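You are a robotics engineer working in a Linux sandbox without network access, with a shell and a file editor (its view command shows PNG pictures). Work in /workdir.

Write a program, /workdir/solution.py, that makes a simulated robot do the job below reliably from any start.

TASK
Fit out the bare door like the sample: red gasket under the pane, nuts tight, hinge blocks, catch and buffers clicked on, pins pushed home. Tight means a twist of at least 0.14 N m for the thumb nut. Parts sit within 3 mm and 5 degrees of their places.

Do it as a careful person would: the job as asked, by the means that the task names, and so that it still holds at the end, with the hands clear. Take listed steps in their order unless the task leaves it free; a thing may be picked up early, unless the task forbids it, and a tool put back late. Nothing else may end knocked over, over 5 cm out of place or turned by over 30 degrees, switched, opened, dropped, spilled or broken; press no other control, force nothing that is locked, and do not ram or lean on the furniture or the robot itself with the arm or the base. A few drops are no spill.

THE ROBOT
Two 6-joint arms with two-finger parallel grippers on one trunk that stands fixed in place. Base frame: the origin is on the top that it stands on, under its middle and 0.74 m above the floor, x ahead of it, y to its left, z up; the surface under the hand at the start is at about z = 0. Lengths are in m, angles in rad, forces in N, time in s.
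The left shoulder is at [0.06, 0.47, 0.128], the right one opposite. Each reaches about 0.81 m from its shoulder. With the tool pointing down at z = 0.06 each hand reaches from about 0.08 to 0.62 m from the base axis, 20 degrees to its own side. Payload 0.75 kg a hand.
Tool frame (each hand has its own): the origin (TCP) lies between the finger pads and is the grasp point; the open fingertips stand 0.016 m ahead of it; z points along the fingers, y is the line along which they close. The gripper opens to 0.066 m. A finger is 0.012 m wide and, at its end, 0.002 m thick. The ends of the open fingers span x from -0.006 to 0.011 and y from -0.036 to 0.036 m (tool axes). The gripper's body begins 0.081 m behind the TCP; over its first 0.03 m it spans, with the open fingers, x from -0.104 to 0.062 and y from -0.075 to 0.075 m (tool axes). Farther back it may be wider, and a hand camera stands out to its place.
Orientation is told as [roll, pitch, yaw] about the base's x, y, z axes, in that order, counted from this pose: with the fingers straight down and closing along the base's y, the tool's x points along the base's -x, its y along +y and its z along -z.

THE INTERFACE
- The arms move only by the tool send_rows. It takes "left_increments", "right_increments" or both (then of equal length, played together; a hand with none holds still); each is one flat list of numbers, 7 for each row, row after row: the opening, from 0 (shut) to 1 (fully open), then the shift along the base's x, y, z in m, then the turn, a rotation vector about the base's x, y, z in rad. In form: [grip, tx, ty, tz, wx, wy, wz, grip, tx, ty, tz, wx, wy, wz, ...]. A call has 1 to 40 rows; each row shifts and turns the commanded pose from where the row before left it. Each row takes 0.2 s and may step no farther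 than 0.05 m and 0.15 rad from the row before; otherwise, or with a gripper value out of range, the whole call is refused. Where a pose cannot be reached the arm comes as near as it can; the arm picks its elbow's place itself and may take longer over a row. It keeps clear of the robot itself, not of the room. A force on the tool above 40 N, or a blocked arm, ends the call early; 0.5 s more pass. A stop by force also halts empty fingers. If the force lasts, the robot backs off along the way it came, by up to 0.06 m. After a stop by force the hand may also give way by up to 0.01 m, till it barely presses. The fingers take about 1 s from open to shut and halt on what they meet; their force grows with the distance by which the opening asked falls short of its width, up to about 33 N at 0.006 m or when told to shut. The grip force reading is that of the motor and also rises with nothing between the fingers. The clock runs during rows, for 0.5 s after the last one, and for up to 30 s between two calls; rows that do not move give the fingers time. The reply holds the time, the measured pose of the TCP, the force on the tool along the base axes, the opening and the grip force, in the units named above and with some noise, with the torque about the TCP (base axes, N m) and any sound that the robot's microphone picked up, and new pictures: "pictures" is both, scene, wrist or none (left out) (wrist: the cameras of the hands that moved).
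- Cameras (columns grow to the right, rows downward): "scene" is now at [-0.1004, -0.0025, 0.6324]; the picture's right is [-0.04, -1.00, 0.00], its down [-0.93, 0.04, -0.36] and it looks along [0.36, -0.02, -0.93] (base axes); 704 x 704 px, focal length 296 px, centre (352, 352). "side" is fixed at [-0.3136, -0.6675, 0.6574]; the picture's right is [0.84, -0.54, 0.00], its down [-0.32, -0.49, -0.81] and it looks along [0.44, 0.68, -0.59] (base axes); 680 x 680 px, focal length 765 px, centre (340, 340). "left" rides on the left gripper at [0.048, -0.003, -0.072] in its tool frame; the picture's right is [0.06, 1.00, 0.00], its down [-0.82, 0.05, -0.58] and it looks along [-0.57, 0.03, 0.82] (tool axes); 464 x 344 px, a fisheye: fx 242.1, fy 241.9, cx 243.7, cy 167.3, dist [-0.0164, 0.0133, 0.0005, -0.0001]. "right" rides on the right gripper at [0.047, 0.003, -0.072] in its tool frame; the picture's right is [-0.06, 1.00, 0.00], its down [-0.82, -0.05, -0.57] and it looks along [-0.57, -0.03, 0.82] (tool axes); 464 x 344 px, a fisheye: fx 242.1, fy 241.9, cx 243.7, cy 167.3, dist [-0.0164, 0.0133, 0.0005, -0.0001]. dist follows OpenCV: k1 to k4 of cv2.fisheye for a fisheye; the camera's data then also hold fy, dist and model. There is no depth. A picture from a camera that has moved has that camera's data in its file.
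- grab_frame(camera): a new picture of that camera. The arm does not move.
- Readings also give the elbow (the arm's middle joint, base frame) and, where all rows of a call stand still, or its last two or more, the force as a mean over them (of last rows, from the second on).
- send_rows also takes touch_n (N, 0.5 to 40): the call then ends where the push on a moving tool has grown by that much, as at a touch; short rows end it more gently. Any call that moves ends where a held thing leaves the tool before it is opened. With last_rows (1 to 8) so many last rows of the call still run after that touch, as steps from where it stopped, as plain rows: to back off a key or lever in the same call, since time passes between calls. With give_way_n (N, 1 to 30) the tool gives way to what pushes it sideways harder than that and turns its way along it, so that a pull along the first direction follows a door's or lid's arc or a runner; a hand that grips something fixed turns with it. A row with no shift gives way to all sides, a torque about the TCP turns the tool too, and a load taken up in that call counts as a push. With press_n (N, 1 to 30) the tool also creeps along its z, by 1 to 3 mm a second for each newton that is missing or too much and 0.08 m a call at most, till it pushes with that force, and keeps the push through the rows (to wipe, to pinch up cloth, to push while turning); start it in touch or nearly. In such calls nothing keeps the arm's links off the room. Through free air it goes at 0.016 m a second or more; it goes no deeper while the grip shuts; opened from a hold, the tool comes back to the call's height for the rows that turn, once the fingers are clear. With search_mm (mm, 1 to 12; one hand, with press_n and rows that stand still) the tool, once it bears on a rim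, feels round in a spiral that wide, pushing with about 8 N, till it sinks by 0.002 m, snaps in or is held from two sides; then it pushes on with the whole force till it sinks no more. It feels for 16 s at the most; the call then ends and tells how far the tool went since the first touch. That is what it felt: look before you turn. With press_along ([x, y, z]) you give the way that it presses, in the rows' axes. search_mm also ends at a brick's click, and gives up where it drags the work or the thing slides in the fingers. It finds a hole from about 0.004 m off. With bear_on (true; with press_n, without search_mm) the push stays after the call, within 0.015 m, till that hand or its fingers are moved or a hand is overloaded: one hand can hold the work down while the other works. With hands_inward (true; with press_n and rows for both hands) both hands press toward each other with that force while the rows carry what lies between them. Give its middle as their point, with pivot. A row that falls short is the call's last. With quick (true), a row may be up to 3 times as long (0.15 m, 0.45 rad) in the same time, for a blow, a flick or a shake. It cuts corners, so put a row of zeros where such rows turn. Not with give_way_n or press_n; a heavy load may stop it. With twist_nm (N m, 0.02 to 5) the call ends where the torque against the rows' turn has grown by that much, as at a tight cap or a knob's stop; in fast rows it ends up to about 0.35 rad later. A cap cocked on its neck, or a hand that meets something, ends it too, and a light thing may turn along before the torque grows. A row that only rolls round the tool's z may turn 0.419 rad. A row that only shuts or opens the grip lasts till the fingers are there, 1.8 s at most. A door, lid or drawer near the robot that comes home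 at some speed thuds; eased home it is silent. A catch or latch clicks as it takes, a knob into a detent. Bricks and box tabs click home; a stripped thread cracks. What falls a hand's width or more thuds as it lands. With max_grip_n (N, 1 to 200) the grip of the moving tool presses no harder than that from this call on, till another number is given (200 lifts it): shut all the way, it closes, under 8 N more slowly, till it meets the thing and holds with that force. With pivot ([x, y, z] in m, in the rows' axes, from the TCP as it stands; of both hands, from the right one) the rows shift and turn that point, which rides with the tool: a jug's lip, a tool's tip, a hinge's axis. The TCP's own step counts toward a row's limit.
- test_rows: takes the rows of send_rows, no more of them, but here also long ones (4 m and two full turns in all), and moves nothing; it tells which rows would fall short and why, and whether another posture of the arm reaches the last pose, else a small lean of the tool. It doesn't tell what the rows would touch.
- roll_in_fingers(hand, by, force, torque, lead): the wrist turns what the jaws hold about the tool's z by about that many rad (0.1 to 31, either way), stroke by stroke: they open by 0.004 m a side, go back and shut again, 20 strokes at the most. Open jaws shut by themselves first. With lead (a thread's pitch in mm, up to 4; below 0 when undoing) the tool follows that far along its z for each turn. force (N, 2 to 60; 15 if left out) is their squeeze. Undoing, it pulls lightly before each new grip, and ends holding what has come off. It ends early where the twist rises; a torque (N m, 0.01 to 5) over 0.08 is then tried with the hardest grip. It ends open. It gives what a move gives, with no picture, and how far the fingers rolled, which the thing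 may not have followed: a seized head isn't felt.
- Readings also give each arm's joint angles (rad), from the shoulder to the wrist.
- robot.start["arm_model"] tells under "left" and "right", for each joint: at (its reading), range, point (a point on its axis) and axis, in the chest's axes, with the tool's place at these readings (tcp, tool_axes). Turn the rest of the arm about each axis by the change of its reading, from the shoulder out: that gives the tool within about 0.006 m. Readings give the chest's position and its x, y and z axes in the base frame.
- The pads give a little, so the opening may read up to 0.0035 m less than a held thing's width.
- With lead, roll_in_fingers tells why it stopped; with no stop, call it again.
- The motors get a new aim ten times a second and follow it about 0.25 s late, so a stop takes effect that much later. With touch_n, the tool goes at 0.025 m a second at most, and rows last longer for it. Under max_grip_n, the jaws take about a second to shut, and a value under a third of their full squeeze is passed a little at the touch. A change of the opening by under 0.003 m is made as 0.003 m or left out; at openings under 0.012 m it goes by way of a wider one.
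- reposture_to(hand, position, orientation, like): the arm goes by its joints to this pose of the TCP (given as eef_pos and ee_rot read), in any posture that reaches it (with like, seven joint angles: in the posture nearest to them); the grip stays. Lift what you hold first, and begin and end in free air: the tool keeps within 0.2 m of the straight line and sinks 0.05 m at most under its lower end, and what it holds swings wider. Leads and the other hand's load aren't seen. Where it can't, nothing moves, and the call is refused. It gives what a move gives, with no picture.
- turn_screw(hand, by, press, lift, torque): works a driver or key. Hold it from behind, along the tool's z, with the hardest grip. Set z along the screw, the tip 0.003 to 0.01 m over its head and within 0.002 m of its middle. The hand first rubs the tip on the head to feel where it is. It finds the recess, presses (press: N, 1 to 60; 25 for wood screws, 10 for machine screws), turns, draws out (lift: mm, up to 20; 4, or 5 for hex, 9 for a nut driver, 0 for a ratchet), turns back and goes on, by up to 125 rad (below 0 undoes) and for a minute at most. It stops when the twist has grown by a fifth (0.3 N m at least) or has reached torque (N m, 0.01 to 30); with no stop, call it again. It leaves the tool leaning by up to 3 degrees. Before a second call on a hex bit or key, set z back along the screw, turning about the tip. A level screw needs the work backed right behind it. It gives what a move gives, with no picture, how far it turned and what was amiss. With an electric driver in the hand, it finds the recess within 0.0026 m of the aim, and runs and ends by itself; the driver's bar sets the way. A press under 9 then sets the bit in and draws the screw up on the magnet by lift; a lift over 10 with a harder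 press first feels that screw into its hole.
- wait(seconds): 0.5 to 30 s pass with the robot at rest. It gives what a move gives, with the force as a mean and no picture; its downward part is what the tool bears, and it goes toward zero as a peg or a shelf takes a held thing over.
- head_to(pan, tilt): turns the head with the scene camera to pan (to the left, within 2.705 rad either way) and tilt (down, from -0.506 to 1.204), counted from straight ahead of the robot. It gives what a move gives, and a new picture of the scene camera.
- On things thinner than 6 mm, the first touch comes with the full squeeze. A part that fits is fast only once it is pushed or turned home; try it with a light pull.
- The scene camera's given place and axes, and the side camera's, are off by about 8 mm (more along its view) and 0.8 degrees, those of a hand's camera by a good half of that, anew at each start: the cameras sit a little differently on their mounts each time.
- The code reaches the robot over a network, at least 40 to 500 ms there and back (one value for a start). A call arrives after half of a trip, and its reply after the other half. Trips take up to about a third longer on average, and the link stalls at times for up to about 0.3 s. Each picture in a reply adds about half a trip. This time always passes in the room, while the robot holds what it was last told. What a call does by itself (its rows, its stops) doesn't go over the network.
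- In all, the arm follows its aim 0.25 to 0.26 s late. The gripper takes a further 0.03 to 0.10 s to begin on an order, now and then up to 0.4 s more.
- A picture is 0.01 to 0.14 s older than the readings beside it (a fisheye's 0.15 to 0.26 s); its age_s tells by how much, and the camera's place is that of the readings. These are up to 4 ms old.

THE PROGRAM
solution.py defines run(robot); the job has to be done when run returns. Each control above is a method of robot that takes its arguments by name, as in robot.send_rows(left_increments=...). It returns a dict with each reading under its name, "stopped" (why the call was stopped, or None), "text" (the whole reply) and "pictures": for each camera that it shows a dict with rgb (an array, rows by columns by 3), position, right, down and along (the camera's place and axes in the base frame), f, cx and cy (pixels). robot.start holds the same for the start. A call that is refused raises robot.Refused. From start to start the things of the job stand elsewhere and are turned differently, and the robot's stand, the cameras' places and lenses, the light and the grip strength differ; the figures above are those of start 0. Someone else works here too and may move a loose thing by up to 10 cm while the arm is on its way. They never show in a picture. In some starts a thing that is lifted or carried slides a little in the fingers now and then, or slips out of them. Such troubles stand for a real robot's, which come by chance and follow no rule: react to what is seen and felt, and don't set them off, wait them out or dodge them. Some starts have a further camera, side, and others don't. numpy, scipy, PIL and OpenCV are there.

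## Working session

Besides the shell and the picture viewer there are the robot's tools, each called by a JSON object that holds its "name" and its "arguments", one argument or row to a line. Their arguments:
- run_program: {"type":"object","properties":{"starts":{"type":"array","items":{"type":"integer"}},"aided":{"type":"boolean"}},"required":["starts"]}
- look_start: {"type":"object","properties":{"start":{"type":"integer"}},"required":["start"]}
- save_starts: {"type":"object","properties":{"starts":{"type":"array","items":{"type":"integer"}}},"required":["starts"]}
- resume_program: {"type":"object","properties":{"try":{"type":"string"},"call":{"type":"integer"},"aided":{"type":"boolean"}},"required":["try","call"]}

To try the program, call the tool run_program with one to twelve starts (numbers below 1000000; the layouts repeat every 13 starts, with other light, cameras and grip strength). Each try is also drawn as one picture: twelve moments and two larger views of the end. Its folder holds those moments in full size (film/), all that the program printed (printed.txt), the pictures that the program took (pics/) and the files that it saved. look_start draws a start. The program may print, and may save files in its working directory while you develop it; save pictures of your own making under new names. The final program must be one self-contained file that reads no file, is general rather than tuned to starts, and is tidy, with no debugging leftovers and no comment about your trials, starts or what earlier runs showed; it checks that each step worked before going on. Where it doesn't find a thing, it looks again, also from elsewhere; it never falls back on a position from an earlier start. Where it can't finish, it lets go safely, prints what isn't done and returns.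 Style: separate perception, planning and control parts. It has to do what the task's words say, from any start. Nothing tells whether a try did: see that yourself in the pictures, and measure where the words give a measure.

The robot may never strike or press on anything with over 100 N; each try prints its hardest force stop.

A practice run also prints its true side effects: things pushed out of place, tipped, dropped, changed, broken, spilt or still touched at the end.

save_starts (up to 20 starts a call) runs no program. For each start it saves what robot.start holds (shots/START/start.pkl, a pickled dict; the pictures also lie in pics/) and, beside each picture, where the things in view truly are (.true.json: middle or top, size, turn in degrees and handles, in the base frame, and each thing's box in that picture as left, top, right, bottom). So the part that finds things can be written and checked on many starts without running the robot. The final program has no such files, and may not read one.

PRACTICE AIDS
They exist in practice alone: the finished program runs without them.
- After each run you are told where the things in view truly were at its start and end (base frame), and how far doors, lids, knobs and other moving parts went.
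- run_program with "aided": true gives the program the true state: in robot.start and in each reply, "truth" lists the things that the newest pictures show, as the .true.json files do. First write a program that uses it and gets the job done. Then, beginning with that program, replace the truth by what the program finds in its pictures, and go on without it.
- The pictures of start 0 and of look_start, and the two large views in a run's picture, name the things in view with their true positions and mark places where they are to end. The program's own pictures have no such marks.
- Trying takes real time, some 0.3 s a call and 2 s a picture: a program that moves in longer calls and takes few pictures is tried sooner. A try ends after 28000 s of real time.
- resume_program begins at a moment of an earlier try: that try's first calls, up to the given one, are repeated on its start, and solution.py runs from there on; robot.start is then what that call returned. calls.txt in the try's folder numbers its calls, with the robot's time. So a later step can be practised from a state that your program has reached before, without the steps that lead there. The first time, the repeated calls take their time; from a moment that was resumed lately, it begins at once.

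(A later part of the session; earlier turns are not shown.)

```bash
cd /workdir && cat src/40_plan.py src/35_parts.py
```

```text
# ======================================================================================================
# Planning
# ======================================================================================================

@dataclass(frozen=True, eq=False)
class Seat:
    """Where a part belongs, in the door's frame."""
    kind: Kind
    place: tuple
    entry: float = 0.0          # how far short of its place the part first meets its guides
    yaws: tuple = (0, np.pi)    # the turns at which it may be brought in, the better ones first
    behind: float = 0.0         # how far behind the place the part's frame lies

    def pose(self, yaw=None):
        return flat(*self.place, self.yaws[0] if yaw is None else yaw) @ flat(-self.behind, 0)

    def __str__(self):
        return f"{self.kind.name} at ({1e3 * self.place[0]:.0f}, {1e3 * self.place[1]:.0f}) mm on the door"


ACROSS = (np.pi / 2, -np.pi / 2)
SLANTED = (np.pi / 4, -np.pi / 4, 3 * np.pi / 4, -3 * np.pi / 4)
ANY = tuple(np.radians(np.arange(0, 360, 30)))

SEATS = (Seat(GASKET, (0, 0, 0.002), 0.009), Seat(PANE, (0, 0, 0.006), 0.005),
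         *(Seat(BAR, (0, v, 0.012), 0.020) for v in (0.031, -0.031)),
         *(Seat(NUT, (u, v, 0.020), 0.012, ANY) for u in (0.036, -0.036) for v in (0.031, -0.031)),
         *(Seat(BLOCK, (u, 0.052, 0.002), 0.007) for u in (-0.098, 0.098)),
         Seat(CATCH, (0, -0.057, 0.002), 0.007),
         *(Seat(BUFFER, (u, v, 0.002), 0.009, yaws + SLANTED)
           for u in (0.104, -0.104) for v, yaws in ((0, (0, np.pi)), (-0.052, ACROSS))),
         *(Seat(PIN, (u, 0.052, 0.020), PIN_TIP - PIN_HEAD / 2, (yaw,)) for u, yaw in ((-0.08, np.pi), (0.08, 0))))

POSTS = np.array([seat.place[:2] for seat in SEATS if seat.kind in (NUT, BLOCK, CATCH, BUFFER)]
                 + [(u, v) for u in (-0.06, 0.06) for v in (-0.004, 0.004)])    # what stands up from the bare door

REACH = 0.565               # from the shoulder to the wrist, seen from above
WRIST = 0.2                 # from the wrist to the TCP
CARRY_Z = 0.085             # the TCP's height on its way
FINGERTIPS = np.array([0.003, 0, TIP])
PIN_GRIP = 0.015            # from the middle of a pin's head to that of the fingertips

# Points on the widest parts of the hand, in the tool frame: its rail, its bracket and its camera.
HULL = 1e-3 * np.array([[x, y, -81] for x in (-30, 16, 62) for y in (-75, -38, 0, 38, 75)]
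                       + [[x, y, z] for x, z in ((-104, -81), (-67, -81), (75, -60)) for y in (-20, 20)])
OPEN_TIPS = FINGERTIPS + [[0, -0.036, 0], [0, 0.036, 0]]


@dataclass(frozen=True)
class Grasp:
    """A way to hold a part: turned about the upright, and leaning about the line along which the fingers close."""
    kind: Kind
    turn: float = 0.0
    lean: float = 0.0
    skew: float = 0.0       # a further turn of the hand, which the part follows as the fingers shut
    along: float = 0.0      # how far from the part's middle it is held
    across: float = 0.0
    spare: float = 0.014    # how much wider than the part the fingers open

    @property
    def crosswise(self):
        """Whether the fingers hold other sides than those that stay free on the door."""
        return not self.kind.round and abs(np.sin(self.turn)) > 0.5

    @property
    def width(self):
        if self.kind in (GASKET, PIN):
            return GASKET_WALL if self.kind is GASKET else PIN_SHAFT
        return self.kind.size[0 if (self.kind is CATCH) != self.crosswise else 1]

    @property
    def opening(self):
        return min(self.width + self.spare + 0.016 * abs(self.skew), FULL_OPENING)

    @property
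    def final(self):
        """Whether the part can go to its seat in this grasp."""
        if self.kind in SHEETS:     # the fingers have to stay between the studs
            return abs(self.along) + 0.028 * abs(self.lean) < 0.016
        return not (self.crosswise or self.lean or (self.kind is PIN and self.turn))

    @property
    def tool(self):
        """The tool's pose in the part's frame. A pin is held by its shaft, its tip under the camera."""
        along, yaw = {PIN: (PIN_GRIP, np.pi), CATCH: (0, np.pi / 2)}.get(self.kind, (self.along, 0))
        pads = flat(along, self.across, self.kind.tips + 0.005 * abs(self.lean), yaw + self.turn + self.skew)
        return pads @ frame(turn=(0, self.lean, 0)) @ FINGERS_DOWN @ frame(-FINGERTIPS * [self.kind is not NUT, 1, 1])


def grasps_of(kind):
    turns = ANY if kind.round else (0, np.pi) + ACROSS * (kind in (BLOCK, CATCH))
    alongs = (0, 0.014, -0.014, 0.028, -0.028) + (0.042, -0.042) * (kind is BAR) if kind in SHEETS else (0,)
    walls = np.array([1, -1]) * (GASKET.size[1] - GASKET_WALL) / 2 if kind is GASKET else (0,)
    grasps = [Grasp(kind, turn, lean, 0, along, across)
              for turn, lean, along, across in product(turns, (0, 0.3, -0.3, 0.55, -0.55), alongs, walls)]
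    narrow = [grasp for grasp in grasps if kind is CATCH and grasp.crosswise and grasp.lean]
    return grasps + [replace(grasp, skew=skew) for grasp in narrow for skew in (0.4, -0.4)]


def hover(pose, height=CARRY_Z):
    """The pose drawn back along the fingers to a height."""
    return pose @ frame((0, 0, (height - pose[2, 3]) / pose[2, 2]))


def reaches(arm, pose):
    """Whether the pose lies within the arm's length and the turn of its wrist."""
    return (length(apply(pose, (0, 0, -WRIST))[:2] - arm.chain.shoulder[:2]) < REACH
            and abs(arm.joints_for(pose)[5]) < 2.85)


def stand_clearance(stand, pose):
    """How far the hand keeps from the sloping stand and the sample on it."""
    front, right, left = stand
    x, y, z = apply(pose, np.vstack([HULL, OPEN_TIPS])).T
    return np.max([(z - 0.075 - 1.19 * (x - front)) / 1.55, front - 0.02 - x, right - y, y - left], axis=0).min()


def mast_clearance(pose):
    """How far the hand keeps from the axis of the robot's mast."""
    return length(apply(pose, HULL)[:, :2]).min()


def awkwardness(arm, stand, pose):
    """The cost of a pose: near the stand, the mast or the arm's own foot, or with far to turn. Infinite if barred."""
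    room = stand_clearance(stand, pose)
    if room < 0.004 or not reaches(arm, pose):
        return np.inf
    shoulder = arm.chain.shoulder[:2]
    rooms = np.array([room, mast_clearance(pose) - 0.02, length(apply(pose, HULL)[:, :2] - shoulder).min() - 0.06,
                      length(apply(pose, FINGERTIPS)[:2] - shoulder) - FOOT.size[0] / 2])
    return 60 * np.maximum(0.025 - rooms, 0).sum() + 0.15 * abs(arm.joints_for(pose)[5] - arm.joints[5])


def juts_up(door, points):
    """Whether the door has its rim or one of its posts at these points."""
    posts = length(apply(inverse(door), points)[:, None, :2] - POSTS).min(1) < 0.007
    return posts | (on_door(door, points, 0.002) & ~on_door(door, points, -0.004))


def crowding(view, door, part, grasp):
    """The share of the ground under the open fingers that other things take up."""
    steps = np.linspace(0, 0.02, 9)
    spots = np.array([(x, sign * (grasp.opening / 2 - 0.003 + step), TIP)
                      for step in steps for x in (-0.007, -0.002, 0.003, 0.008, 0.013) for sign in (-1, 1)])
    spots = apply(part.pose @ replace(grasp, lean=0).tool, spots) * [1, 1, 0] + UP * (part.pose[2, 3] + 0.003)
    pixels = view.project(spots)
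    bare = (part.ground, "white" if part.ground == "green" else "mat")  # the pane mirrors the lamps
    free = np.max([view.sample(view.paint(name), pixels) for name in bare], axis=0)
    known = view.sample(view.without(part.kind, part.pose).clear, pixels) * view.shows(pixels)
    taken = np.maximum((1 - free) * known, juts_up(door, spots) * (part.ground != "green"))
    return np.average(taken, weights=np.repeat(np.linspace(3, 0.5, len(steps)), 10))


def plan_route(arm, stand, goal, opening, height=CARRY_Z):
    """Poses that lead over the things on the bench to above the goal; None if the arm cannot get down to it."""
    here = arm.pose
    lift = [arm.lifted(height)] if here[2, 3] < height - 0.01 else []
    open_spot = np.array([0.2, np.sign(arm.chain.shoulder[1]) * 0.22, 0.14])
    detour = [arm.lifted(0.12), arm.swung(here, open_spot), arm.swung(goal, open_spot), hover(goal, 0.12)]
    margin = [goal] + [frame((x, y, -0.01)) @ goal for x, y in 0.004 * np.array([(1, 1), (-1, 1), (-1, -1), (1, -1)])]
    if length((hover(goal) - hover(here))[:2, 3]) < 0.01 and length(gap(here, goal)[3:]) < 0.1:
        lift = []
    for route in (lift + [hover(goal, height)], detour + [hover(goal, height)]):
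        path = arm.path(route, 0.04, 0.3)
        if (min(stand_clearance(stand, arm.chain.pose(joints)) for joints in path[len(path) // 4:]) > 0
                and arm.can_follow(route + margin, opening)):
            return route
    return None


def best_of(arm, stand, options, opening, height=CARRY_Z):
    """The cheapest of (choice, tool pose, extra cost) that the arm gets to, and the route; None if there is none."""
    costs = [awkwardness(arm, stand, pose) + extra for _, pose, extra in options]
    for index in np.argsort(costs)[:40]:
        choice, pose, _ = options[index]
        route = np.isfinite(costs[index]) and plan_route(arm, stand, pose, opening(choice), height)
        if route:
            return choice, route
    return None


def plan_grasp(arm, stand, part, failed, view=None, height=CARRY_Z):
    """A grasp, unlike the tool poses that have failed, and the route to it."""
    def cost(grasp):
        crowd = crowding(view, arm.calibration.door, part, grasp) if view else 0
        tried = sum(length((pose - part.pose @ grasp.tool)[:3, 3]) < 0.007 for pose in failed)
        return ((8 if part.ground == "green" else 3) * (not grasp.final) + 4 * abs(grasp.lean) + abs(grasp.skew)
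                + 40 * abs(grasp.along) + 15 * crowd + 2 * tried)

    grasps = [replace(grasp, spare=0.009) if part.astray else grasp for grasp in grasps_of(part.kind)]
    options = [(grasp, part.pose @ grasp.tool, cost(grasp)) for grasp in grasps]
    return best_of(arm, stand, options, lambda grasp: grasp.opening, height)


def plan_seating(arm, stand, door, seat, held):
    """The turn at which a part that lies so in the hand is brought to its seat, and the route there."""
    short = flat(-0.014 * (seat.kind is PIN and seat.entry > 0), 0)     # the hand goes only as far as the block
    options = [(yaw, door @ seat.pose(yaw) @ short @ inverse(held), 1.5 * (seat.kind is BUFFER and yaw in SLANTED))
               for yaw in seat.yaws]
    return best_of(arm, stand, options, lambda _: Grasp(seat.kind).opening)


def plan_stroke(arm, stand):
    """The least and the greatest roll of the wrist at which the hand, where it is, keeps clear of things."""
    def free(roll):
        poses = [arm.pose @ flat(0, 0, 0, angle) for angle in np.linspace(0, roll - arm.roll, 12)]
        return min(stand_clearance(stand, pose) for pose in poses) > 0.004 and arm.can_roll(roll - arm.roll)

    return [next((roll for roll in np.linspace(end, arm.roll, 5)[:-1] if free(roll)), arm.roll) for end in (-2.85, 2.85)]


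def plan_passing(giver, taker, stand, door):
    """A seat between the glazing bars where one hand can lay its part for another, and the route there."""
    def option(u, yaw, swing):
        seat = Seat(kind, (u, v, GROUNDS["green"]), 0, (yaw + swing,), PIN_GRIP * (kind is PIN))
        spans = [length(apply(door, seat.place)[:2] - arm.chain.shoulder[:2]) for arm in (giver, taker)]
        wrong_way = kind is PIN and not all(reaches(taker, door @ seat.pose(yaw + swing + off) @ Grasp(PIN).tool)
                                            for off in (-0.25, 0, 0.25))
        cost = 100 * max(*spans, 0.545) + 10 * abs(u) + 3 * abs(swing) + 20 * wrong_way
        return seat, door @ seat.pose() @ inverse(giver.held), cost

    kind, shares = giver.grasp.kind, np.linspace(-1, 1, 5)
    leeway, v, slant = {BAR: (0, -0.004, 0), CATCH: (0.03, 0, 0.3), PIN: (0.028, 0, 0.5)}.get(kind, (0.04, 0, 0.3))
    yaws = (0, np.pi) if kind in (BAR, CATCH, PIN) else ACROSS
    options = [option(*way) for way in product(np.unique(leeway * shares), yaws, np.unique(slant * shares))]
    return best_of(giver, stand, options, lambda _: Grasp(kind).opening)


def plan_view(arm, stand, place):
    """The route to a pose from which the hand's camera overlooks a place on the bench."""
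    offset = place[:2] - arm.chain.shoulder[:2]
    spot = arm.chain.shoulder[:2] + unit(offset) * np.clip(length(offset), 0.2, 0.5)
    poses = [hand_pose(*unit(spot) * max(length(spot), 0.15), 0.16, yaw) for yaw in ANY]
    options = [(pose, pose, 60 * max(apply(inverse(pose), place)[0], 0)) for pose in poses]     # it sees little behind
    plan = best_of(arm, stand, options, lambda _: FULL_OPENING, 0.16)
    return plan and plan[1]


def plan_pin_view(arm, stand, door, seat):
    """The route to a pose from which a pin's tip is seen to stand out beyond the door's rim."""
    options = []
    for yaw in seat.yaws[0] + np.array([np.pi / 2, 0, -np.pi / 2]):
        camera = np.array([np.sign(seat.place[0]) * 0.055, seat.place[1] - 0.02 * np.sin(yaw), 0.075])
        pose = door @ hand_pose(*camera, yaw) @ frame((-0.048, 0, 0))
        options.append((pose, pose, 0))
    return best_of(arm, stand, options, lambda _: FULL_OPENING)


def plan_hold(arm, stand, door, seat):
    """A pose at which the shut fingers press on the far hinge block, clear of the hand at a pin; and the route."""
    end = -np.sign(seat.place[0])
    top = apply(door, (end * 0.098, seat.place[1], FLOOR_Z + BLOCK.size[2]))
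    pusher = door @ seat.pose() @ flat(-0.06, 0) @ Grasp(PIN).tool
    taken = np.vstack([apply(raised(pusher, rise), HULL) for rise in (0, 0.025, 0.05)])
    options = []
    for swing, lean, yaw in product((-0.5, 0, 0.5, 1, 1.5), (0.5, 0.68), ANY):
        away = door[:3, :3] @ (end * np.cos(swing), -np.sin(swing), 0)
        spot = top + 0.0045 * away      # the leaning fingers skid a little under load
        pose = frame(spot, lean * np.cross(UP, away)) @ hand_pose(0, 0, 0, yaw) @ frame(-FINGERTIPS)
        hull = apply(pose, HULL)
        apart, bend = length(hull[:, None] - taken).min(), arm.joints_for(pose)[4]  # a straight wrist steers badly
        wants = np.maximum([0.05 - apart, 0.045 - hull[:, 2].min(), 0.3 - bend], 0)
        options.append((pose, pose, wants @ (150, 200, 8) + 0.6 * abs(swing)))
    return best_of(arm, stand, options, lambda _: 0, 0.11)


# ======================================================================================================
# Perception: the loose parts and the bench
# ======================================================================================================

def footprints(view, kind, centre, half, cell, height):
    """Outlines on the bench, in m, of the spots above which a thing of this paint and height may stand."""
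    grid = bench_grid(centre, half, cell)
    image = view.paint(kind.paint) * view.clear
    levels = {PIN: (0.5,), NUT: (0.9,)}.get(kind, (0.1, 0.5, 0.9))
    cover = 1.0
    for level in levels:
        pixels = view.project(grid + UP * (height + level * kind.size[2]))
        cover = np.minimum(cover, view.sample(image, pixels) * view.shows(pixels, 0))
    mask = (cover > 0.4).astype(np.uint8)
    bridge = max(1, int((0.006 if kind in (GASKET, PANE) else 0.002) / cell / 2)) * 2 + 1
    mask = cv2.morphologyEx(mask, cv2.MORPH_CLOSE, np.ones((bridge, bridge), np.uint8))
    contours, nesting = cv2.findContours(mask, cv2.RETR_CCOMP, cv2.CHAIN_APPROX_NONE)
    return [grid[contour[:, 0, 1], contour[:, 0, 0], :2] for number, contour in enumerate(contours)
            if len(contour) > 8 and nesting[0, number, 3] < 0]


def rectangle(outline):
    """The pose of the least rectangle round an outline, and its length and width."""
    middle, sides, angle = cv2.minAreaRect((1e3 * outline).astype(np.float32))
    yaw = np.radians(angle) + np.pi / 2 * (sides[1] > sides[0])
    return flat(*np.array(middle) / 1e3, 0, yaw), np.sort(sides)[::-1] / 1e3


def drawn_out(view, pose, sides):
    """A glazing bar's rectangle; drawn out to its whole length if it ends where the view is blocked."""
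    for sign in (1, -1):
        beyond = view.project(apply(pose, [(sign * (sides[0] / 2 + 0.008), 0, BAR.size[2] / 2)]))
        if 0.025 < sides[0] < 0.098 and not np.any(view.shows(beyond) * view.sample(view.clear, beyond)):
            return pose @ flat(sign * (BAR.size[0] - sides[0]) / 2, 0), np.array([BAR.size[0], sides[1]])
    return pose, sides


def head_first(middle, outline):
    """The frame of a pin, from the pose of its middle and its outline."""
    local = apply(inverse(middle), np.c_[outline, np.zeros(len(outline))])
    ends = [np.ptp(local[sign * local[:, 0] > 0.008, 1]) for sign in (-1, 1)]
    return middle @ flat(0, 0, 0, 0 if ends[0] > ends[1] else np.pi) @ flat((PIN_HEAD - PIN.size[0]) / 2, 0)


def ground_round(view, kind, pose, grounds):
    """The paint that surrounds a part in the picture, or None if it is none of the grounds."""
    hull = view.outline(kind, pose)
    ring = np.vstack([np.linspace(a, b, 2 + int(length(b - a)))[1:] for a, b in zip(hull, np.roll(hull, -1, 0))])
    ring = ring + 5 * unit(ring - hull.mean(0))
    clear = view.sample(view.clear, ring) * view.shows(ring, 0)
    shares = [np.sum(view.sample(view.paint(ground), ring) * clear) / (clear.sum() + 1) for ground in grounds]
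    return grounds[np.argmax(shares)] if max(shares) > 0.35 and sum(shares) > 0.55 else None


def spot_parts(view, kind, centre, half, grounds=("mat",)):
    """The parts of a kind that a picture shows within a rectangle, roughly placed, the best match first."""
    grounds = [ground for ground in grounds + ("wood",) * bool(kind.rest) if ground != kind.paint]
    blur = length(view.pose[:3, 3] - np.r_[centre, 0]) / view.focal[0]
    cell, found = float(np.clip(blur / 2, 0.0005, 0.001)), []
    size, glare = np.array(kind.size[:2]), 1.6 * blur * (kind.paint in ("white", "chrome"))
    for ground in grounds:
        lie = kind.lying_on(ground)
        for outline in footprints(view, kind, centre, np.array(half) + kind.size[0] / 2, cell, lie[2, 3]):
            pose, sides = drawn_out(view, *rectangle(outline)) if kind is BAR else rectangle(outline)
            misfit = length((sides + cell - glare - size) / (0.0012 + blur + 0.04 * size))
            if misfit < 2.2:
                pose = (head_first(pose, outline) if kind is PIN else pose) @ lie
                if ground_round(view, kind, pose, grounds) == ground:
                    found.append((misfit, Part(kind, pose, ground)))
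    return [part for _, part in sorted(found, key=lambda entry: entry[0])]


def spot_leaning(view, kind, centre, half, door):
    """Patches within a rectangle that may be flat parts of a kind, lying on other things."""
    height = 0.012
    patches = map(rectangle, footprints(view, kind, centre, np.array(half) + kind.size[0] / 2, 0.001, height))
    return [Part(kind, raised(pose, height), "steel" if on_door(door, pose[:3, 3]) else "mat", propped=True)
            for pose, sides in patches if np.all(np.abs(sides / kind.size[:2] - 1) < (0.3, 0.5))]


def fit_pose(view, kind, pose, spread, reaches=(5, 3, 2)):
    """How a part truly lies, as a twist along its own axes from the pose where it is thought to be."""
    def camera_of(twist):
        return inverse(pose @ nudged(np.eye(4), twist)) @ view.pose

    edges = part_edges(kind, camera_of(np.zeros(6))[:3, 3])
    spread = np.r_[spread[:5], 1e-4 if kind.round else spread[5]]
    beyond = "colour" if kind is CATCH else None    # its dark magnet strips are no edges
    return fit_edges(view, edges, camera_of, np.zeros(6), np.diag(spread ** 2), kind.paint, beyond, reaches,
                     0.12 * len(edges[0]))


def with_true_tilt(view, part):
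    """A flat part at the height and tilt that a picture shows. None if a propped one is not to be seen."""
    level, free = (fit_pose(view, part.kind, part.pose, [0.006, 0.006, rise, tilt, tilt, 0.1], (14, 7, 4, 2))
                   for rise, tilt in ((0.001, 0.008), (0.012, 0.15)))
    note('  tilt', fs(level), '|', fs(free), free.values * 1e3 if free else '')  #DEV
    if free and free.share > 0.8 and (part.propped or not level or level.surprise > 25
                                      or free.share > level.share + (0 if part.astray else 0.1)):
        pose = part.pose @ nudged(np.eye(4), free.values)
        if -0.005 < pose[2, 3] < 0.04 and pose[2, 2] > 0.75:
            return replace(part, pose=pose, propped=True)
    return None if part.propped else part


def pin_shortfall(view, home):
    """How far a pin stands short of its home pose, by where the streaks on its chrome end.

    None if the pin or its block is not there."""
    axis, radius, step = home @ frame((0, 0, PIN.size[2] / 2)), PIN.size[2] / 2, 0.0005
    block = view.project(apply(axis, np.linspace((0.009, 0, 0), (0.02, 0, 0), 12)))
    if view.sample(view.paint(BLOCK.paint), block).mean() < 0.7:
        return None
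    facing = unit(apply(inverse(axis), view.pose[:3, 3]) * [0, 1, 1])
    across = np.arange(-10, 11)[:, None] * step
    arc = across * np.cross(facing, (1, 0, 0)) + np.sqrt(radius ** 2 - across ** 2) * facing
    backs = np.arange(-0.006, 0.046, step)
    grey = view.sample(view.rgb.mean(-1), view.project(apply(axis, arc - backs[:, None, None] * [1, 0, 0])))
    streaks = np.abs(np.diff(grey, 2, axis=1)).sum(1)
    ends = np.arange(16, len(backs) - 8)
    before, after = (np.array([streaks[first:first + 8].mean() for first in firsts]) for firsts in (ends - 8, ends))
    best = np.argmax((before - after) / (after + 0.3 * streaks.max()))
    return backs[ends[best]] - PIN_HEAD / 2 if before[best] > max(100, 2.5 * after[best]) else None


def on_door(door, points, margin=0.0):
    return np.all(np.abs(apply(inverse(door), points)[..., :2]) < DOOR_HALF + margin, axis=-1)


class Bench:
    """What the head's camera shows: the loose parts and the stand of the sample."""

    CENTRE, HALF = (0.19, 0.0), (0.29, 0.48)

    def __init__(self, picture, door, feet):
        view = View(picture)
        self.camera, self.feet = self.true_camera(view, door), feet
        self.parts = []
        self.update(picture, door)
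        view.pose = self.camera
        self.stand = self.find_stand(view, door)

    @staticmethod
    def true_camera(view, door):
        """The camera's pose, corrected by the door's rim."""
        seen = search_door(view, door[:2, 3], (0.04, 0.04), yaw_of(door) + np.radians(np.arange(-4, 5)))[0]
        rough = frame((door - seen)[:3, 3]) @ view.pose
        fit = fit_edges(view, door_edges(window=False), lambda twist: inverse(door) @ nudged(rough, twist), np.zeros(6),
                        np.diag([0.008, 0.008, 0.02, 0.015, 0.015, 0.03]) ** 2, "steel", "mat", (5, 3, 2), 100)
        return nudged(rough, fit.values) if fit else rough

    def patches(self, view, paint, height):
        """The points on the bench, patch by patch, above which a paint shows at some height."""
        grid = bench_grid(self.CENTRE, self.HALF, 0.002)
        mask = (view.sample(view.paint(paint), view.project(grid + UP * height)) > 0.5).astype(np.uint8)
        count, labels = cv2.connectedComponents(cv2.morphologyEx(mask, cv2.MORPH_OPEN, np.ones((3, 3), np.uint8)))
        return [grid[labels == label] for label in range(1, count)]

    def find_stand(self, view, door):
        """The front edge (x) and the two sides (y) of the white stand behind the door."""
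        points = np.vstack([patch for patch in self.patches(view, "white", RIM_Z) if len(patch) > 1500])
        behind = (points[:, 0] > door[0, 3] + 0.05) & (np.abs(points[:, 1] - door[1, 3]) < 0.3)
        points = points[behind & ~on_door(door, points, 0.008)]
        if len(points) < 500:
            return door[0, 3] + 0.13, door[1, 3] - 0.2, door[1, 3] + 0.2
        front = np.percentile(points[:, 0], 1)
        return front, *np.percentile(points[points[:, 0] < front + 0.04, 1], (1, 99))

    def update(self, picture, door):
        """List the parts beside the door. Pins are too thin to be made out from here, but their cradle is not."""
        view = View(picture)
        view.pose = self.camera
        for foot in self.feet:
            view = view.without(FOOT, foot)
        parts = [part for kind in KINDS if kind is not PIN for part in spot_parts(view, kind, self.CENTRE, self.HALF)]
        for patch in self.patches(view, "wood", 0.004):
            if all(0.065 < side < 0.125 for side in rectangle(patch[:, :2])[1]):
                parts += [Part(PIN, frame(patch.mean(0)) @ PIN.lying_on("wood"), "wood") for _ in range(2)]
        self.parts = [part for part in parts if not on_door(door, part.pose[:3, 3])]

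    def forget(self, part):
        """Strike the listed part that is likeliest to be this one."""
        near = [other for other in self.parts
                if other.kind is part.kind and length((other.pose - part.pose)[:2, 3]) < 0.12]
        if near and part.ground in ("mat", "wood"):
            self.parts.remove(min(near, key=lambda other: length((other.pose - part.pose)[:2, 3])))
```

```bash
cd /workdir && cat src/20_view.py src/30_calib.py; sed -n 298,312p src/65_fitter.py
```

```text
# ======================================================================================================
# Perception: pictures
# ======================================================================================================

class View:
    """A picture with its lens, the pose it was taken from, and its colours sorted by paint."""

    def __init__(self, picture):
        self.rgb = picture["rgb"].astype(np.float32)
        self.focal = np.array([picture["f"], picture.get("fy", picture["f"])])
        self.centre = np.array([picture["cx"], picture["cy"]])
        self.fisheye = np.array(picture["dist"]) if picture.get("model") == "fisheye" else None
        axes = np.array([picture["right"], picture["down"], picture["along"]]).T
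        self.pose = frame(picture["position"], Rotation.from_matrix(axes).as_matrix())
        self.clear = np.ones(self.rgb.shape[:2], np.float32)    # 0 where the robot's own fingers are
        self.paints = {}

    def project(self, points, pose=None):
        pose = self.pose if pose is None else pose
        local = (np.asarray(points) - pose[:3, 3]) @ pose[:3, :3]
        if self.fisheye is None:
            return local[..., :2] / np.maximum(local[..., 2:], 1e-3) * self.focal + self.centre
        radius = length(local[..., :2]) + 1e-12
        angle = np.arctan2(radius, local[..., 2])
        bent = angle * np.polyval(np.r_[self.fisheye[::-1], 1], np.minimum(angle, 1.5) ** 2)
        return local[..., :2] * (bent / radius)[..., None] * self.focal + self.centre

    def shows(self, pixels, margin=3):
        size = np.array(self.rgb.shape[1::-1])
        return np.all((pixels > margin) & (pixels < size - 1 - margin), axis=-1)

    @staticmethod
    def sample(image, pixels):
        grid = np.clip(pixels, -9, 9999).reshape(len(pixels), -1, 2).astype(np.float32)
        values = cv2.remap(image, grid[..., 0], grid[..., 1], cv2.INTER_LINEAR)
        return values.reshape(pixels.shape[:-1] + image.shape[2:])

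    def paint(self, name):
        """Where the picture shows this paint, from 0 to 1."""
        if not self.paints:
            self.paints = sort_paints(self.rgb)
        return self.paints[name]

    def level(self, name):
        """An image that falls where one steps off a thing of this paint."""
        red, green, blue = np.moveaxis(self.rgb, -1, 0)
        if name == "chrome":
            return self.rgb.min(-1) - self.rgb.max(-1)
        return {"steel": red, "white": red, "black": -green, "brass": red - blue, "blue": blue - green,
                "red": red - green, "green": green - np.maximum(red, blue)}[name]

    def trace(self, pixels, normals, reach, paint, beyond=None):
        """Follow each outward normal to where the paint ends. Gives these pixels and which were found."""
        steps = np.arange(-reach - 5, reach + 5.01, 0.5)
        across = normals[:, ::-1] * [1, -1]
        line = pixels[:, None] + steps[None, :, None] * normals[:, None]

        def profile(image):
            return sum(self.sample(image, line + k * across[:, None]) for k in (-1, 0, 1)) / 3

        def window(values, first, last):
            return np.mean([values[:, spots + k] for k in range(first, last + 1)], 0)

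        spots = np.arange(10, len(steps) - 10)
        inner = profile(self.paint(paint))
        outer = profile(self.paint(beyond)) if beyond else 1 - inner
        level = profile(np.ascontiguousarray(self.level(paint)))
        fall = window(level, -2, -1) - window(level, 1, 2)
        fitting = np.minimum(1, 2.5 * window(inner, -6, -1)) * window(outer, 4, 8)
        merit = np.where(fitting > 0.7, np.clip(fall, 0, None) ** 0.5, 0) / (1 + (steps[spots] / reach) ** 2)
        rows, best = np.arange(len(pixels)), merit.argmax(1)
        near = spots[best][:, None] + np.arange(-5, 5)
        drop = np.maximum(level[rows[:, None], near] - level[rows[:, None], near + 1], 0)
        drop = np.maximum(drop - 0.4 * drop.max(1, keepdims=True), 0) + 1e-9
        found = pixels + ((drop * (steps[near] + 0.25)).sum(1) / drop.sum(1))[:, None] * normals
        clear = np.minimum(self.sample(self.clear, found), self.sample(self.clear, found + 2 * normals)) > 0.99
        return found, (merit.max(1) > 0) & (fall[rows, best] > 8) & self.shows(found) & clear

    def outline(self, kind, pose):
        """The convex outline, in pixels, of a part at this pose."""
        return cv2.convexHull(self.project(apply(pose, np.vstack(kind.bodies))).astype(np.float32))[:, 0]

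    def without(self, kind, pose):
        """This view with a part blanked out."""
        view = copy(self)
        cover = cv2.fillConvexPoly(np.zeros_like(self.clear), np.round(self.outline(kind, pose)).astype(np.int32), 1)
        view.clear = self.clear * (1 - cv2.dilate(cover, np.ones((7, 7), np.uint8)))
        return view

    def normals(self, points, along, outward, pose=None):
        """Pixels of points on edges, and the edges' outward normals in the picture."""
        pixels = self.project(points, pose)
        normals = unit((self.project(points + 1e-4 * along, pose) - pixels)[:, ::-1] * [1, -1])
        side = np.sum(normals * (self.project(points + 1e-4 * outward, pose) - pixels), 1)
        return pixels, normals * np.where(side < 0, -1, 1)[:, None]


def hues(rgb):
    """How much greener than red, and how much bluer than green, each pixel is."""
    red, green, blue = np.moveaxis(rgb, -1, 0)
    return (green - red) / (green + red + 8), (blue - green) / (blue + green + 8)


def sort_paints(rgb):
    """Masks of the paints on the bench. Its green mat tells the picture's brightness and colour cast."""
    rgb = cv2.GaussianBlur(rgb, (0, 0), 0.7)
    greenness, blueness = hues(rgb)
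    washed_out = (rgb[..., 2] > 242) & (blueness > 0.01)
    matlike = (greenness > 0.08) & (greenness < 0.42) & (blueness > -0.22) & (blueness < -0.01) & (rgb[..., 1] > 55)
    mat = np.median(rgb[matlike], 0) if matlike.sum() > 300 else 125 * MAT_COLOUR
    mat_green = mat[1]
    rgb = np.minimum(rgb * (MAT_COLOUR * mat_green / mat).astype(np.float32), 255)
    (red, green, blue), (greenness, blueness) = np.moveaxis(rgb, -1, 0), hues(rgb)
    greenish = greenness > 0.111
    blue_paint = (greenness > 0.1) & (washed_out | ((blueness > 0.1) & (blue > 0.45 * mat_green))
                                      | ((blueness > 0.22) & (blue > 0.25 * mat_green)))
    green_paint = greenish & (blueness < -0.2) & (green > 0.4 * mat_green)
    black = (green < 0.42 * mat_green) | (~greenish & (green < 0.9 * mat_green))
    warm = (greenness < 0.08) & (red - blue > 0.16 * red + 8)
    red_paint = (greenness < -0.16) & (red - green > 1.2 * (green - blue) + 8)
    grey = ~greenish & ~warm & ~blue_paint
    masks = {"mat": greenish & ~blue_paint & ~green_paint & (green > 0.36 * mat_green),
             "steel": grey & (green > 0.55 * mat_green),
             "white": ~greenish & ~blue_paint & (green > 0.6 * mat_green) & (red - blue < 0.25 * red + 8),
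             "black": black & ~warm & ~blue_paint & ~green_paint,
             "chrome": grey,
             "colour": ~grey,
             "wood": warm & ~red_paint,
             "brass": (warm & ~red_paint) | (grey & (green > 1.15 * mat_green)),
             "red": red_paint,
             "blue": blue_paint,
             "green": green_paint}
    return {name: mask.astype(np.float32) for name, mask in masks.items()}


def bench_grid(centre, half, cell):
    """Points of a level grid: rows run along x, columns along y."""
    x, y = (c + np.arange(-round(h / cell), round(h / cell) + 1) * cell for c, h in zip(centre, half))
    return np.stack(np.meshgrid(x, y, [0.0], indexing="ij"), -1)[:, :, 0]


def door_edges(window):
    """Points on the door's rim, and on its window: places, directions, outward normals, side numbers."""
    rows = []
    outlines = [(DOOR_HALF, RIM_Z, 1, 0.002)] + [(WINDOW_HALF, FLOOR_Z, -1, 0.005)] * window
    for half, height, facing, corner in outlines:
        for axis in (0, 1):
            for sign in (1, -1):
                along, outward = np.eye(3)[1 - axis], np.eye(3)[axis] * sign
                number = rows[-1][-1] + 1 if rows else 0
                for s in np.arange(corner - half[1 - axis], half[1 - axis] - corner + 1e-9, 0.002):
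                    place = outward * half[axis] + along * s + UP * height
                    rows.append(np.r_[place, along, outward * facing, number])
    rows = np.array(rows)
    return rows[:, :3], rows[:, 3:6], rows[:, 6:9], rows[:, 9].astype(int)


def search_door(view, centre, reach, yaws):
    """The door's likeliest pose within reach of centre, and how much of its rim was seen (0 to 1)."""
    cell = 0.002
    grid = bench_grid(centre, np.array(reach) + 0.16, cell)
    pixels = view.project(grid + UP * RIM_Z)
    steel, mat = (view.sample(view.paint(name), pixels) for name in ("steel", "mat"))
    points, _, outward, _ = door_edges(window=False)
    best = (-1.0, None)
    for yaw in yaws:
        score = -0.5
        for image, offset in ((steel - mat, -0.005), (mat - steel, 0.005)):
            template = np.zeros((161, 161), np.float32)
            cells = np.round(apply(flat(0, 0, 0, yaw), points + offset * outward) / cell).astype(int) + 80
            np.add.at(template, (cells[:, 0], cells[:, 1]), 0.5 / len(points))
            score = score + 0.25 + cv2.matchTemplate(image, template, cv2.TM_CCORR)
        row, column = np.unravel_index(score.argmax(), score.shape)
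        if score.max() > best[0]:
            best = (score.max(), flat(*grid[row + 80, column + 80, :2], 0, yaw))
    return best[1], best[0]


def finger_edges(width):
    """Points on the outline of both fingers in the tool frame, as door_edges gives them."""
    rows = []
    for sign in (-1, 1):
        for (a, b), count, outward in zip(FINGER_EDGES, (6, 24, 20), ((0, -1, 0), (0, -1, 0), (1, 0, 0))):
            mirror, number = np.array([1, sign, 1]), rows[-1][-1] + 1 if rows else 0
            for s in np.linspace(0, 1, count):
                place = (a + s * (b - a) + [0, width / 2, 0]) * mirror
                rows.append(np.r_[place, unit(b - a) * mirror, outward * mirror, number])
    rows = np.array(rows)
    return rows[:, :3], rows[:, 3:6], rows[:, 6:9], rows[:, 9].astype(int)


def finger_cover(view, mount, width):
    """1 where a hand's camera sees past the fingers, 0 on them and on the hand behind them."""
    clear = cv2.circle(np.zeros(view.rgb.shape[:2], np.uint8), view.centre.astype(int).tolist(), 245, 1, -1)
    _, back, ridge = FINGER_EDGES
    knuckle = 1e-3 * np.array([[18, 25, -31], [23, 28, -37], [23, 200, -38], [-20, 200, -80]])
    corners = np.vstack([back[::-1], [[-0.0013, 0, TIP], [0.0082, 0, TIP]], ridge, knuckle,
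                         [[-0.04, 0, -0.08], [-0.04, -width / 2, -0.062], [-0.025, 0.006, -0.048]]])
    outline = np.vstack([np.linspace(a, b, 8) for a, b in zip(corners, np.roll(corners, -1, 0))])
    for sign in (-1, 1):
        pixels = view.project((outline + [0, width / 2, 0]) * [1, sign, 1], mount)
        cv2.fillPoly(clear, [np.round(pixels).astype(np.int32)], 0)
    return cv2.erode(clear, np.ones((3, 3), np.uint8)).astype(np.float32)


def robust_fit(misfit, groups, mean, covariance, start, blur):
    """Most likely values for edge misfits (pixels) and a Gaussian prior; also their covariance.

    All points share an unknown bias, and each group another one; points far off count for little."""
    count, biases = len(mean), groups.max() + 2
    member = np.c_[np.eye(biases - 1)[groups], np.ones(len(groups))]
    prior = np.diag(np.r_[np.zeros(count), np.full(biases - 1, 0.3 ** -2), 0.6 ** -2])
    prior[:count, :count] = np.linalg.inv(covariance)
    values, centre = np.r_[start, np.zeros(biases)], np.r_[mean, np.zeros(biases)]
    for scale in (2 * blur, blur, blur):
        errors, jacobian = misfit(values[:count])
        errors, jacobian = errors + member @ values[count:], np.hstack([jacobian, member])
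        weights = 1 / (scale ** 2 + errors ** 2)
        information = jacobian.T @ (jacobian * weights[:, None]) + prior
        values = values - np.linalg.solve(information, jacobian.T @ (weights * errors) + prior @ (values - centre))
    return values[:count], np.linalg.inv(information)[:count, :count], misfit(values[:count])[0] + values[-1]


def part_edges(kind, eye):
    """Points on a part's outline as seen from a place in its own frame, as door_edges gives them."""
    bodies = kind.bodies
    ahead = unit(np.vstack(bodies).mean(0) - eye)
    across = np.linalg.svd(ahead[None])[2][1:]

    def flatten(points):
        return (1e3 * ((points - eye) @ across.T) / ((points - eye) @ ahead)[..., None]).astype(np.float32)

    hulls = [body[cv2.convexHull(flatten(body), returnPoints=False)[:, 0]] for body in bodies]
    rows, spacing = [], max(0.0007, kind.size[1] / 30)
    for number, hull in enumerate(hulls):
        others = [flatten(other) for other in hulls if other is not hull]
        for a, b in zip(hull, np.roll(hull, -1, 0)):
            count = max(1, int(length(b - a) / spacing))
            shares = (np.arange(count) + 0.5) / count
            direction = flatten(b) - flatten(a)
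            group = 8 * number + int(np.round(np.arctan2(*direction) / (np.pi / 4))) % 8
            for point in a + shares[:, None] * (b - a):
                if all(cv2.pointPolygonTest(other, flatten(point).tolist(), True) < -8 for other in others):
                    rows.append(np.r_[point, unit(b - a), point - bodies[number].mean(0), group])
    rows = np.array(rows)
    if kind is NUT:     # its knurled side mirrors what is round it, so the top's near edge is not sure to show
        rows = rows[np.sum(unit(rows[:, 6:8]) * unit(eye - rows[:, :3])[:, :2], 1) < 0.12]
    return rows[:, :3], rows[:, 3:6], rows[:, 6:9], rows[:, 9].astype(int)


@dataclass
class Fit:
    """Values at which a model's edges fall where a picture shows them."""
    values: np.ndarray
    covariance: np.ndarray
    surprise: float         # their squared distance from the prior, in its own spreads
    shown: np.ndarray       # how many points of each side are in clear view
    support: np.ndarray     # how many of them agree

    @property
    def share(self):
        return self.support.sum() / max(self.shown.sum(), 1)

    @property
    def gaps(self):
        """How many sides are in clear view and yet hardly agree."""
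        return np.sum((self.shown >= 10) & (self.support < 0.25 * self.shown))


def fit_edges(view, edges, camera_of, mean, covariance, paint, beyond, reaches, least):
    """Fit values, for which camera_of gives the camera's pose in the model's frame. None if it is not seen."""
    points, along, outward, groups = edges
    values = mean
    for reach in reaches:
        pixels, normals = view.normals(points, along, outward, camera_of(values))
        found, seen = view.trace(pixels, normals, reach, paint, beyond)
        if seen.sum() < least:
            return None

        def misfit(at):
            camera = camera_of(at)
            errors, by_twist = slopes(lambda twist: np.sum(
                (view.project(points[seen], nudged(camera, twist)) - found[seen]) * normals[seen], 1), np.zeros(6))
            return errors, by_twist @ slopes(lambda x: gap(camera, camera_of(x)), at)[1]

        values, narrowed, errors = robust_fit(misfit, groups[seen], mean, covariance, values, max(0.5, reach / 6))
    close = np.abs(errors) < 1.4
    if close.sum() < max(least, 0.6 * len(close)):
        return None
    in_view = view.shows(pixels) & (view.sample(view.clear, pixels + 2 * normals) > 0.99)
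    return Fit(values, narrowed, (values - mean) @ np.linalg.solve(covariance, values - mean),
               *(np.bincount(some, minlength=groups.max() + 1) for some in (groups[in_view], groups[seen][close])))


# ======================================================================================================
# Perception: where the hands, their cameras and the door truly are
# ======================================================================================================

class Calibration:
    """A Kalman filter over each arm's joint errors, its camera's mount, the door's pose and that of a part."""

    OFFSETS, SAG, MOUNT, DRIFT = slice(0, 6), 6, slice(7, 13), slice(13, 19)
    ARM_SPREAD = np.r_[0.02, 0.015, 0.015, 0.04, 0.04, 0.04, 0.01, [0.005] * 3, [0.007] * 3,
                       [0.0006] * 3, [0.003] * 3]
    DOOR, PART = np.arange(38, 41), np.arange(41, 44)

    def __init__(self, start):
        self.chains = {side: Chain(start, side) for side in SIDES}
        self.slots = {side: np.arange(19) + 19 * i for i, side in enumerate(SIDES)}
        self.mounts = {side: inverse(read_pose(start, side)) @ View(start["pictures"][side]).pose for side in SIDES}
        self.state = np.zeros(44)
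        self.covariance = np.diag(np.r_[self.ARM_SPREAD, self.ARM_SPREAD, np.ones(6)] ** 2)
        self.window_open = True

    @property
    def door(self):
        return self.place(self.DOOR)

    def place(self, thing):
        x, y, yaw = self.state[thing]
        return flat(x, y, 0, yaw)

    def assume(self, thing, pose, spread, turn):
        """Begin anew with the door or a part at about this pose."""
        self.state[thing] = pose[0, 3], pose[1, 3], yaw_of(pose)
        self.covariance[thing] = self.covariance[:, thing] = 0
        self.doubt(thing, spread, turn)

    def doubt(self, thing, spread, turn):
        self.covariance[thing, thing] += np.array([spread, spread, turn]) ** 2

    def travelled(self, side, joint_change):
        """The small posture-bound part of the error is forgotten as the arm moves on."""
        keep = np.exp(-length(joint_change * [1, 1, 1, 1, 1, 0.3]) / 0.6 - 0.01)
        drift = self.slots[side][self.DRIFT]
        self.state[drift] *= keep
        self.covariance[drift] *= keep
        self.covariance[:, drift] *= keep
        self.covariance[drift, drift] += (1 - keep ** 2) * self.ARM_SPREAD[self.DRIFT] ** 2

    def joint_errors(self, own, joints):
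        stretch = np.sin(joints[1] + 0.2) + np.sin(joints[1] + joints[2]) - 1.5
        return own[self.OFFSETS] + own[self.SAG] * stretch * np.eye(6)[1]

    def tool(self, side, joints, own=None):
        own = self.state[self.slots[side]] if own is None else own
        return nudged(self.chains[side].pose(joints + self.joint_errors(own, joints)), own[self.DRIFT])

    def mount(self, side, own=None):
        own = self.state[self.slots[side]] if own is None else own
        return nudged(self.mounts[side], own[self.MOUNT])

    def camera(self, side, joints):
        return self.tool(side, joints) @ self.mount(side)

    def joints_for(self, side, goal, near):
        """The joint readings at which the tool truly stands at the goal."""
        own = self.state[self.slots[side]]
        true = self.chains[side].solve(nudged(goal, -own[self.DRIFT]), near + self.joint_errors(own, near))
        return true - self.joint_errors(own, true - self.joint_errors(own, near))

    def adopt(self, slots, values, covariance):
        """Take over sharper values for some slots of the state, and let the rest follow."""
        spread = self.covariance[np.ix_(slots, slots)]
        gain = self.covariance[:, slots] @ np.linalg.inv(spread)
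        self.state = self.state + gain @ (values - self.state[slots])
        self.covariance = self.covariance - gain @ (spread - covariance) @ gain.T
        self.covariance = (self.covariance + self.covariance.T) / 2

    def learn(self, view, slots, edges, camera_of, *looks, plausible=lambda fit: True):
        """Fit some slots of the state to a picture. None if it does not show what is expected."""
        fit = fit_edges(view, edges, camera_of, self.state[slots], self.covariance[np.ix_(slots, slots)], *looks)
        self.last = fit  #DEV
        if fit is None or fit.surprise > 50 or not plausible(fit):
            return None
        self.adopt(slots, fit.values, fit.covariance)
        return fit

    def learn_fingers(self, view, side, width):
        return self.learn(view, self.slots[side][self.MOUNT], finger_edges(width),
                          lambda twist: nudged(self.mounts[side], twist), "black", None, (30, 20, 10, 5, 3), 60)

    def seen_from(self, side, joints, thing, lie=np.eye(4)):
        """The slots on which the camera's pose in a thing's frame depends, and that pose as their function."""
        def camera_of(values):
            camera = self.tool(side, joints, values[:19]) @ self.mount(side, values[:19])
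            return inverse(flat(*values[19:21], 0, values[21]) @ lie) @ camera

        return np.r_[self.slots[side], thing], camera_of

    def learn_roughly(self, side, joints, seen):
        """Take in that the door seems to stand at about this pose to a hand's camera."""
        slots, camera_of = self.seen_from(side, joints, self.DOOR)
        camera, spread = self.camera(side, joints), self.covariance[np.ix_(slots, slots)]
        error, rates = slopes(lambda values: gap(seen, camera @ inverse(camera_of(values)))[[0, 1, 5]], self.state[slots])
        gain = spread @ rates.T @ np.linalg.inv(rates @ spread @ rates.T + np.diag([0.004, 0.004, 0.03]) ** 2)
        self.adopt(slots, self.state[slots] - gain @ error, spread - gain @ rates @ spread)

    def learn_door(self, view, side, joints, reaches=(8, 4, 3)):
        def whole(fit):
            shown, support = (counts[:4].reshape(2, 2).sum(1) for counts in (fit.shown, fit.support))
            return not np.any((shown >= 25) & (support < 0.15 * shown))

        slots, camera_of = self.seen_from(side, joints, self.DOOR)
        return self.learn(view, slots, door_edges(self.window_open), camera_of, "steel", "mat", reaches, 30,
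                          plausible=whole)

    def learn_part(self, view, side, joints, kind, lie):
        slots, camera_of = self.seen_from(side, joints, self.PART, lie)
        edges = part_edges(kind, camera_of(self.state[slots])[:3, 3])
        return self.learn(view, slots, edges, camera_of, kind.paint, None, (6, 3, 2), 0.25 * len(edges[0]))


def read_pose(reply, side):
    turn = Rotation.from_euler("xyz", reply[side + "_ee_rot"]).as_matrix()
    return frame(reply[side + "_eef_pos"], turn) @ FINGERS_DOWN
            note('  pressed from above', snapped, arm.miss(goal) * 1e3)  #DEV
            arm.move(*arm.rising(), step=0.015)
            if not snapped:
                raise Lost("it does not snap on", Part(seat.kind, self.calibration.door @ seat.pose(), "steel"))


class Screwing(Handler):
    """The thumb nuts. Twists are counted beyond the drag of the wrist and of the thread."""

    TIGHT, AMPLE = 0.14, 0.2    # N m; weak fingers slip before the twist is ample, and then try several times
    TURNS = 6                   # about as many lie between the thread's start and the glazing bar
    OPENING, DEPTH, MOST_LIFT = 0.034, 0.0054, 0.005

    def __init__(self, rig, lookout):
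        super().__init__(rig, lookout)
```

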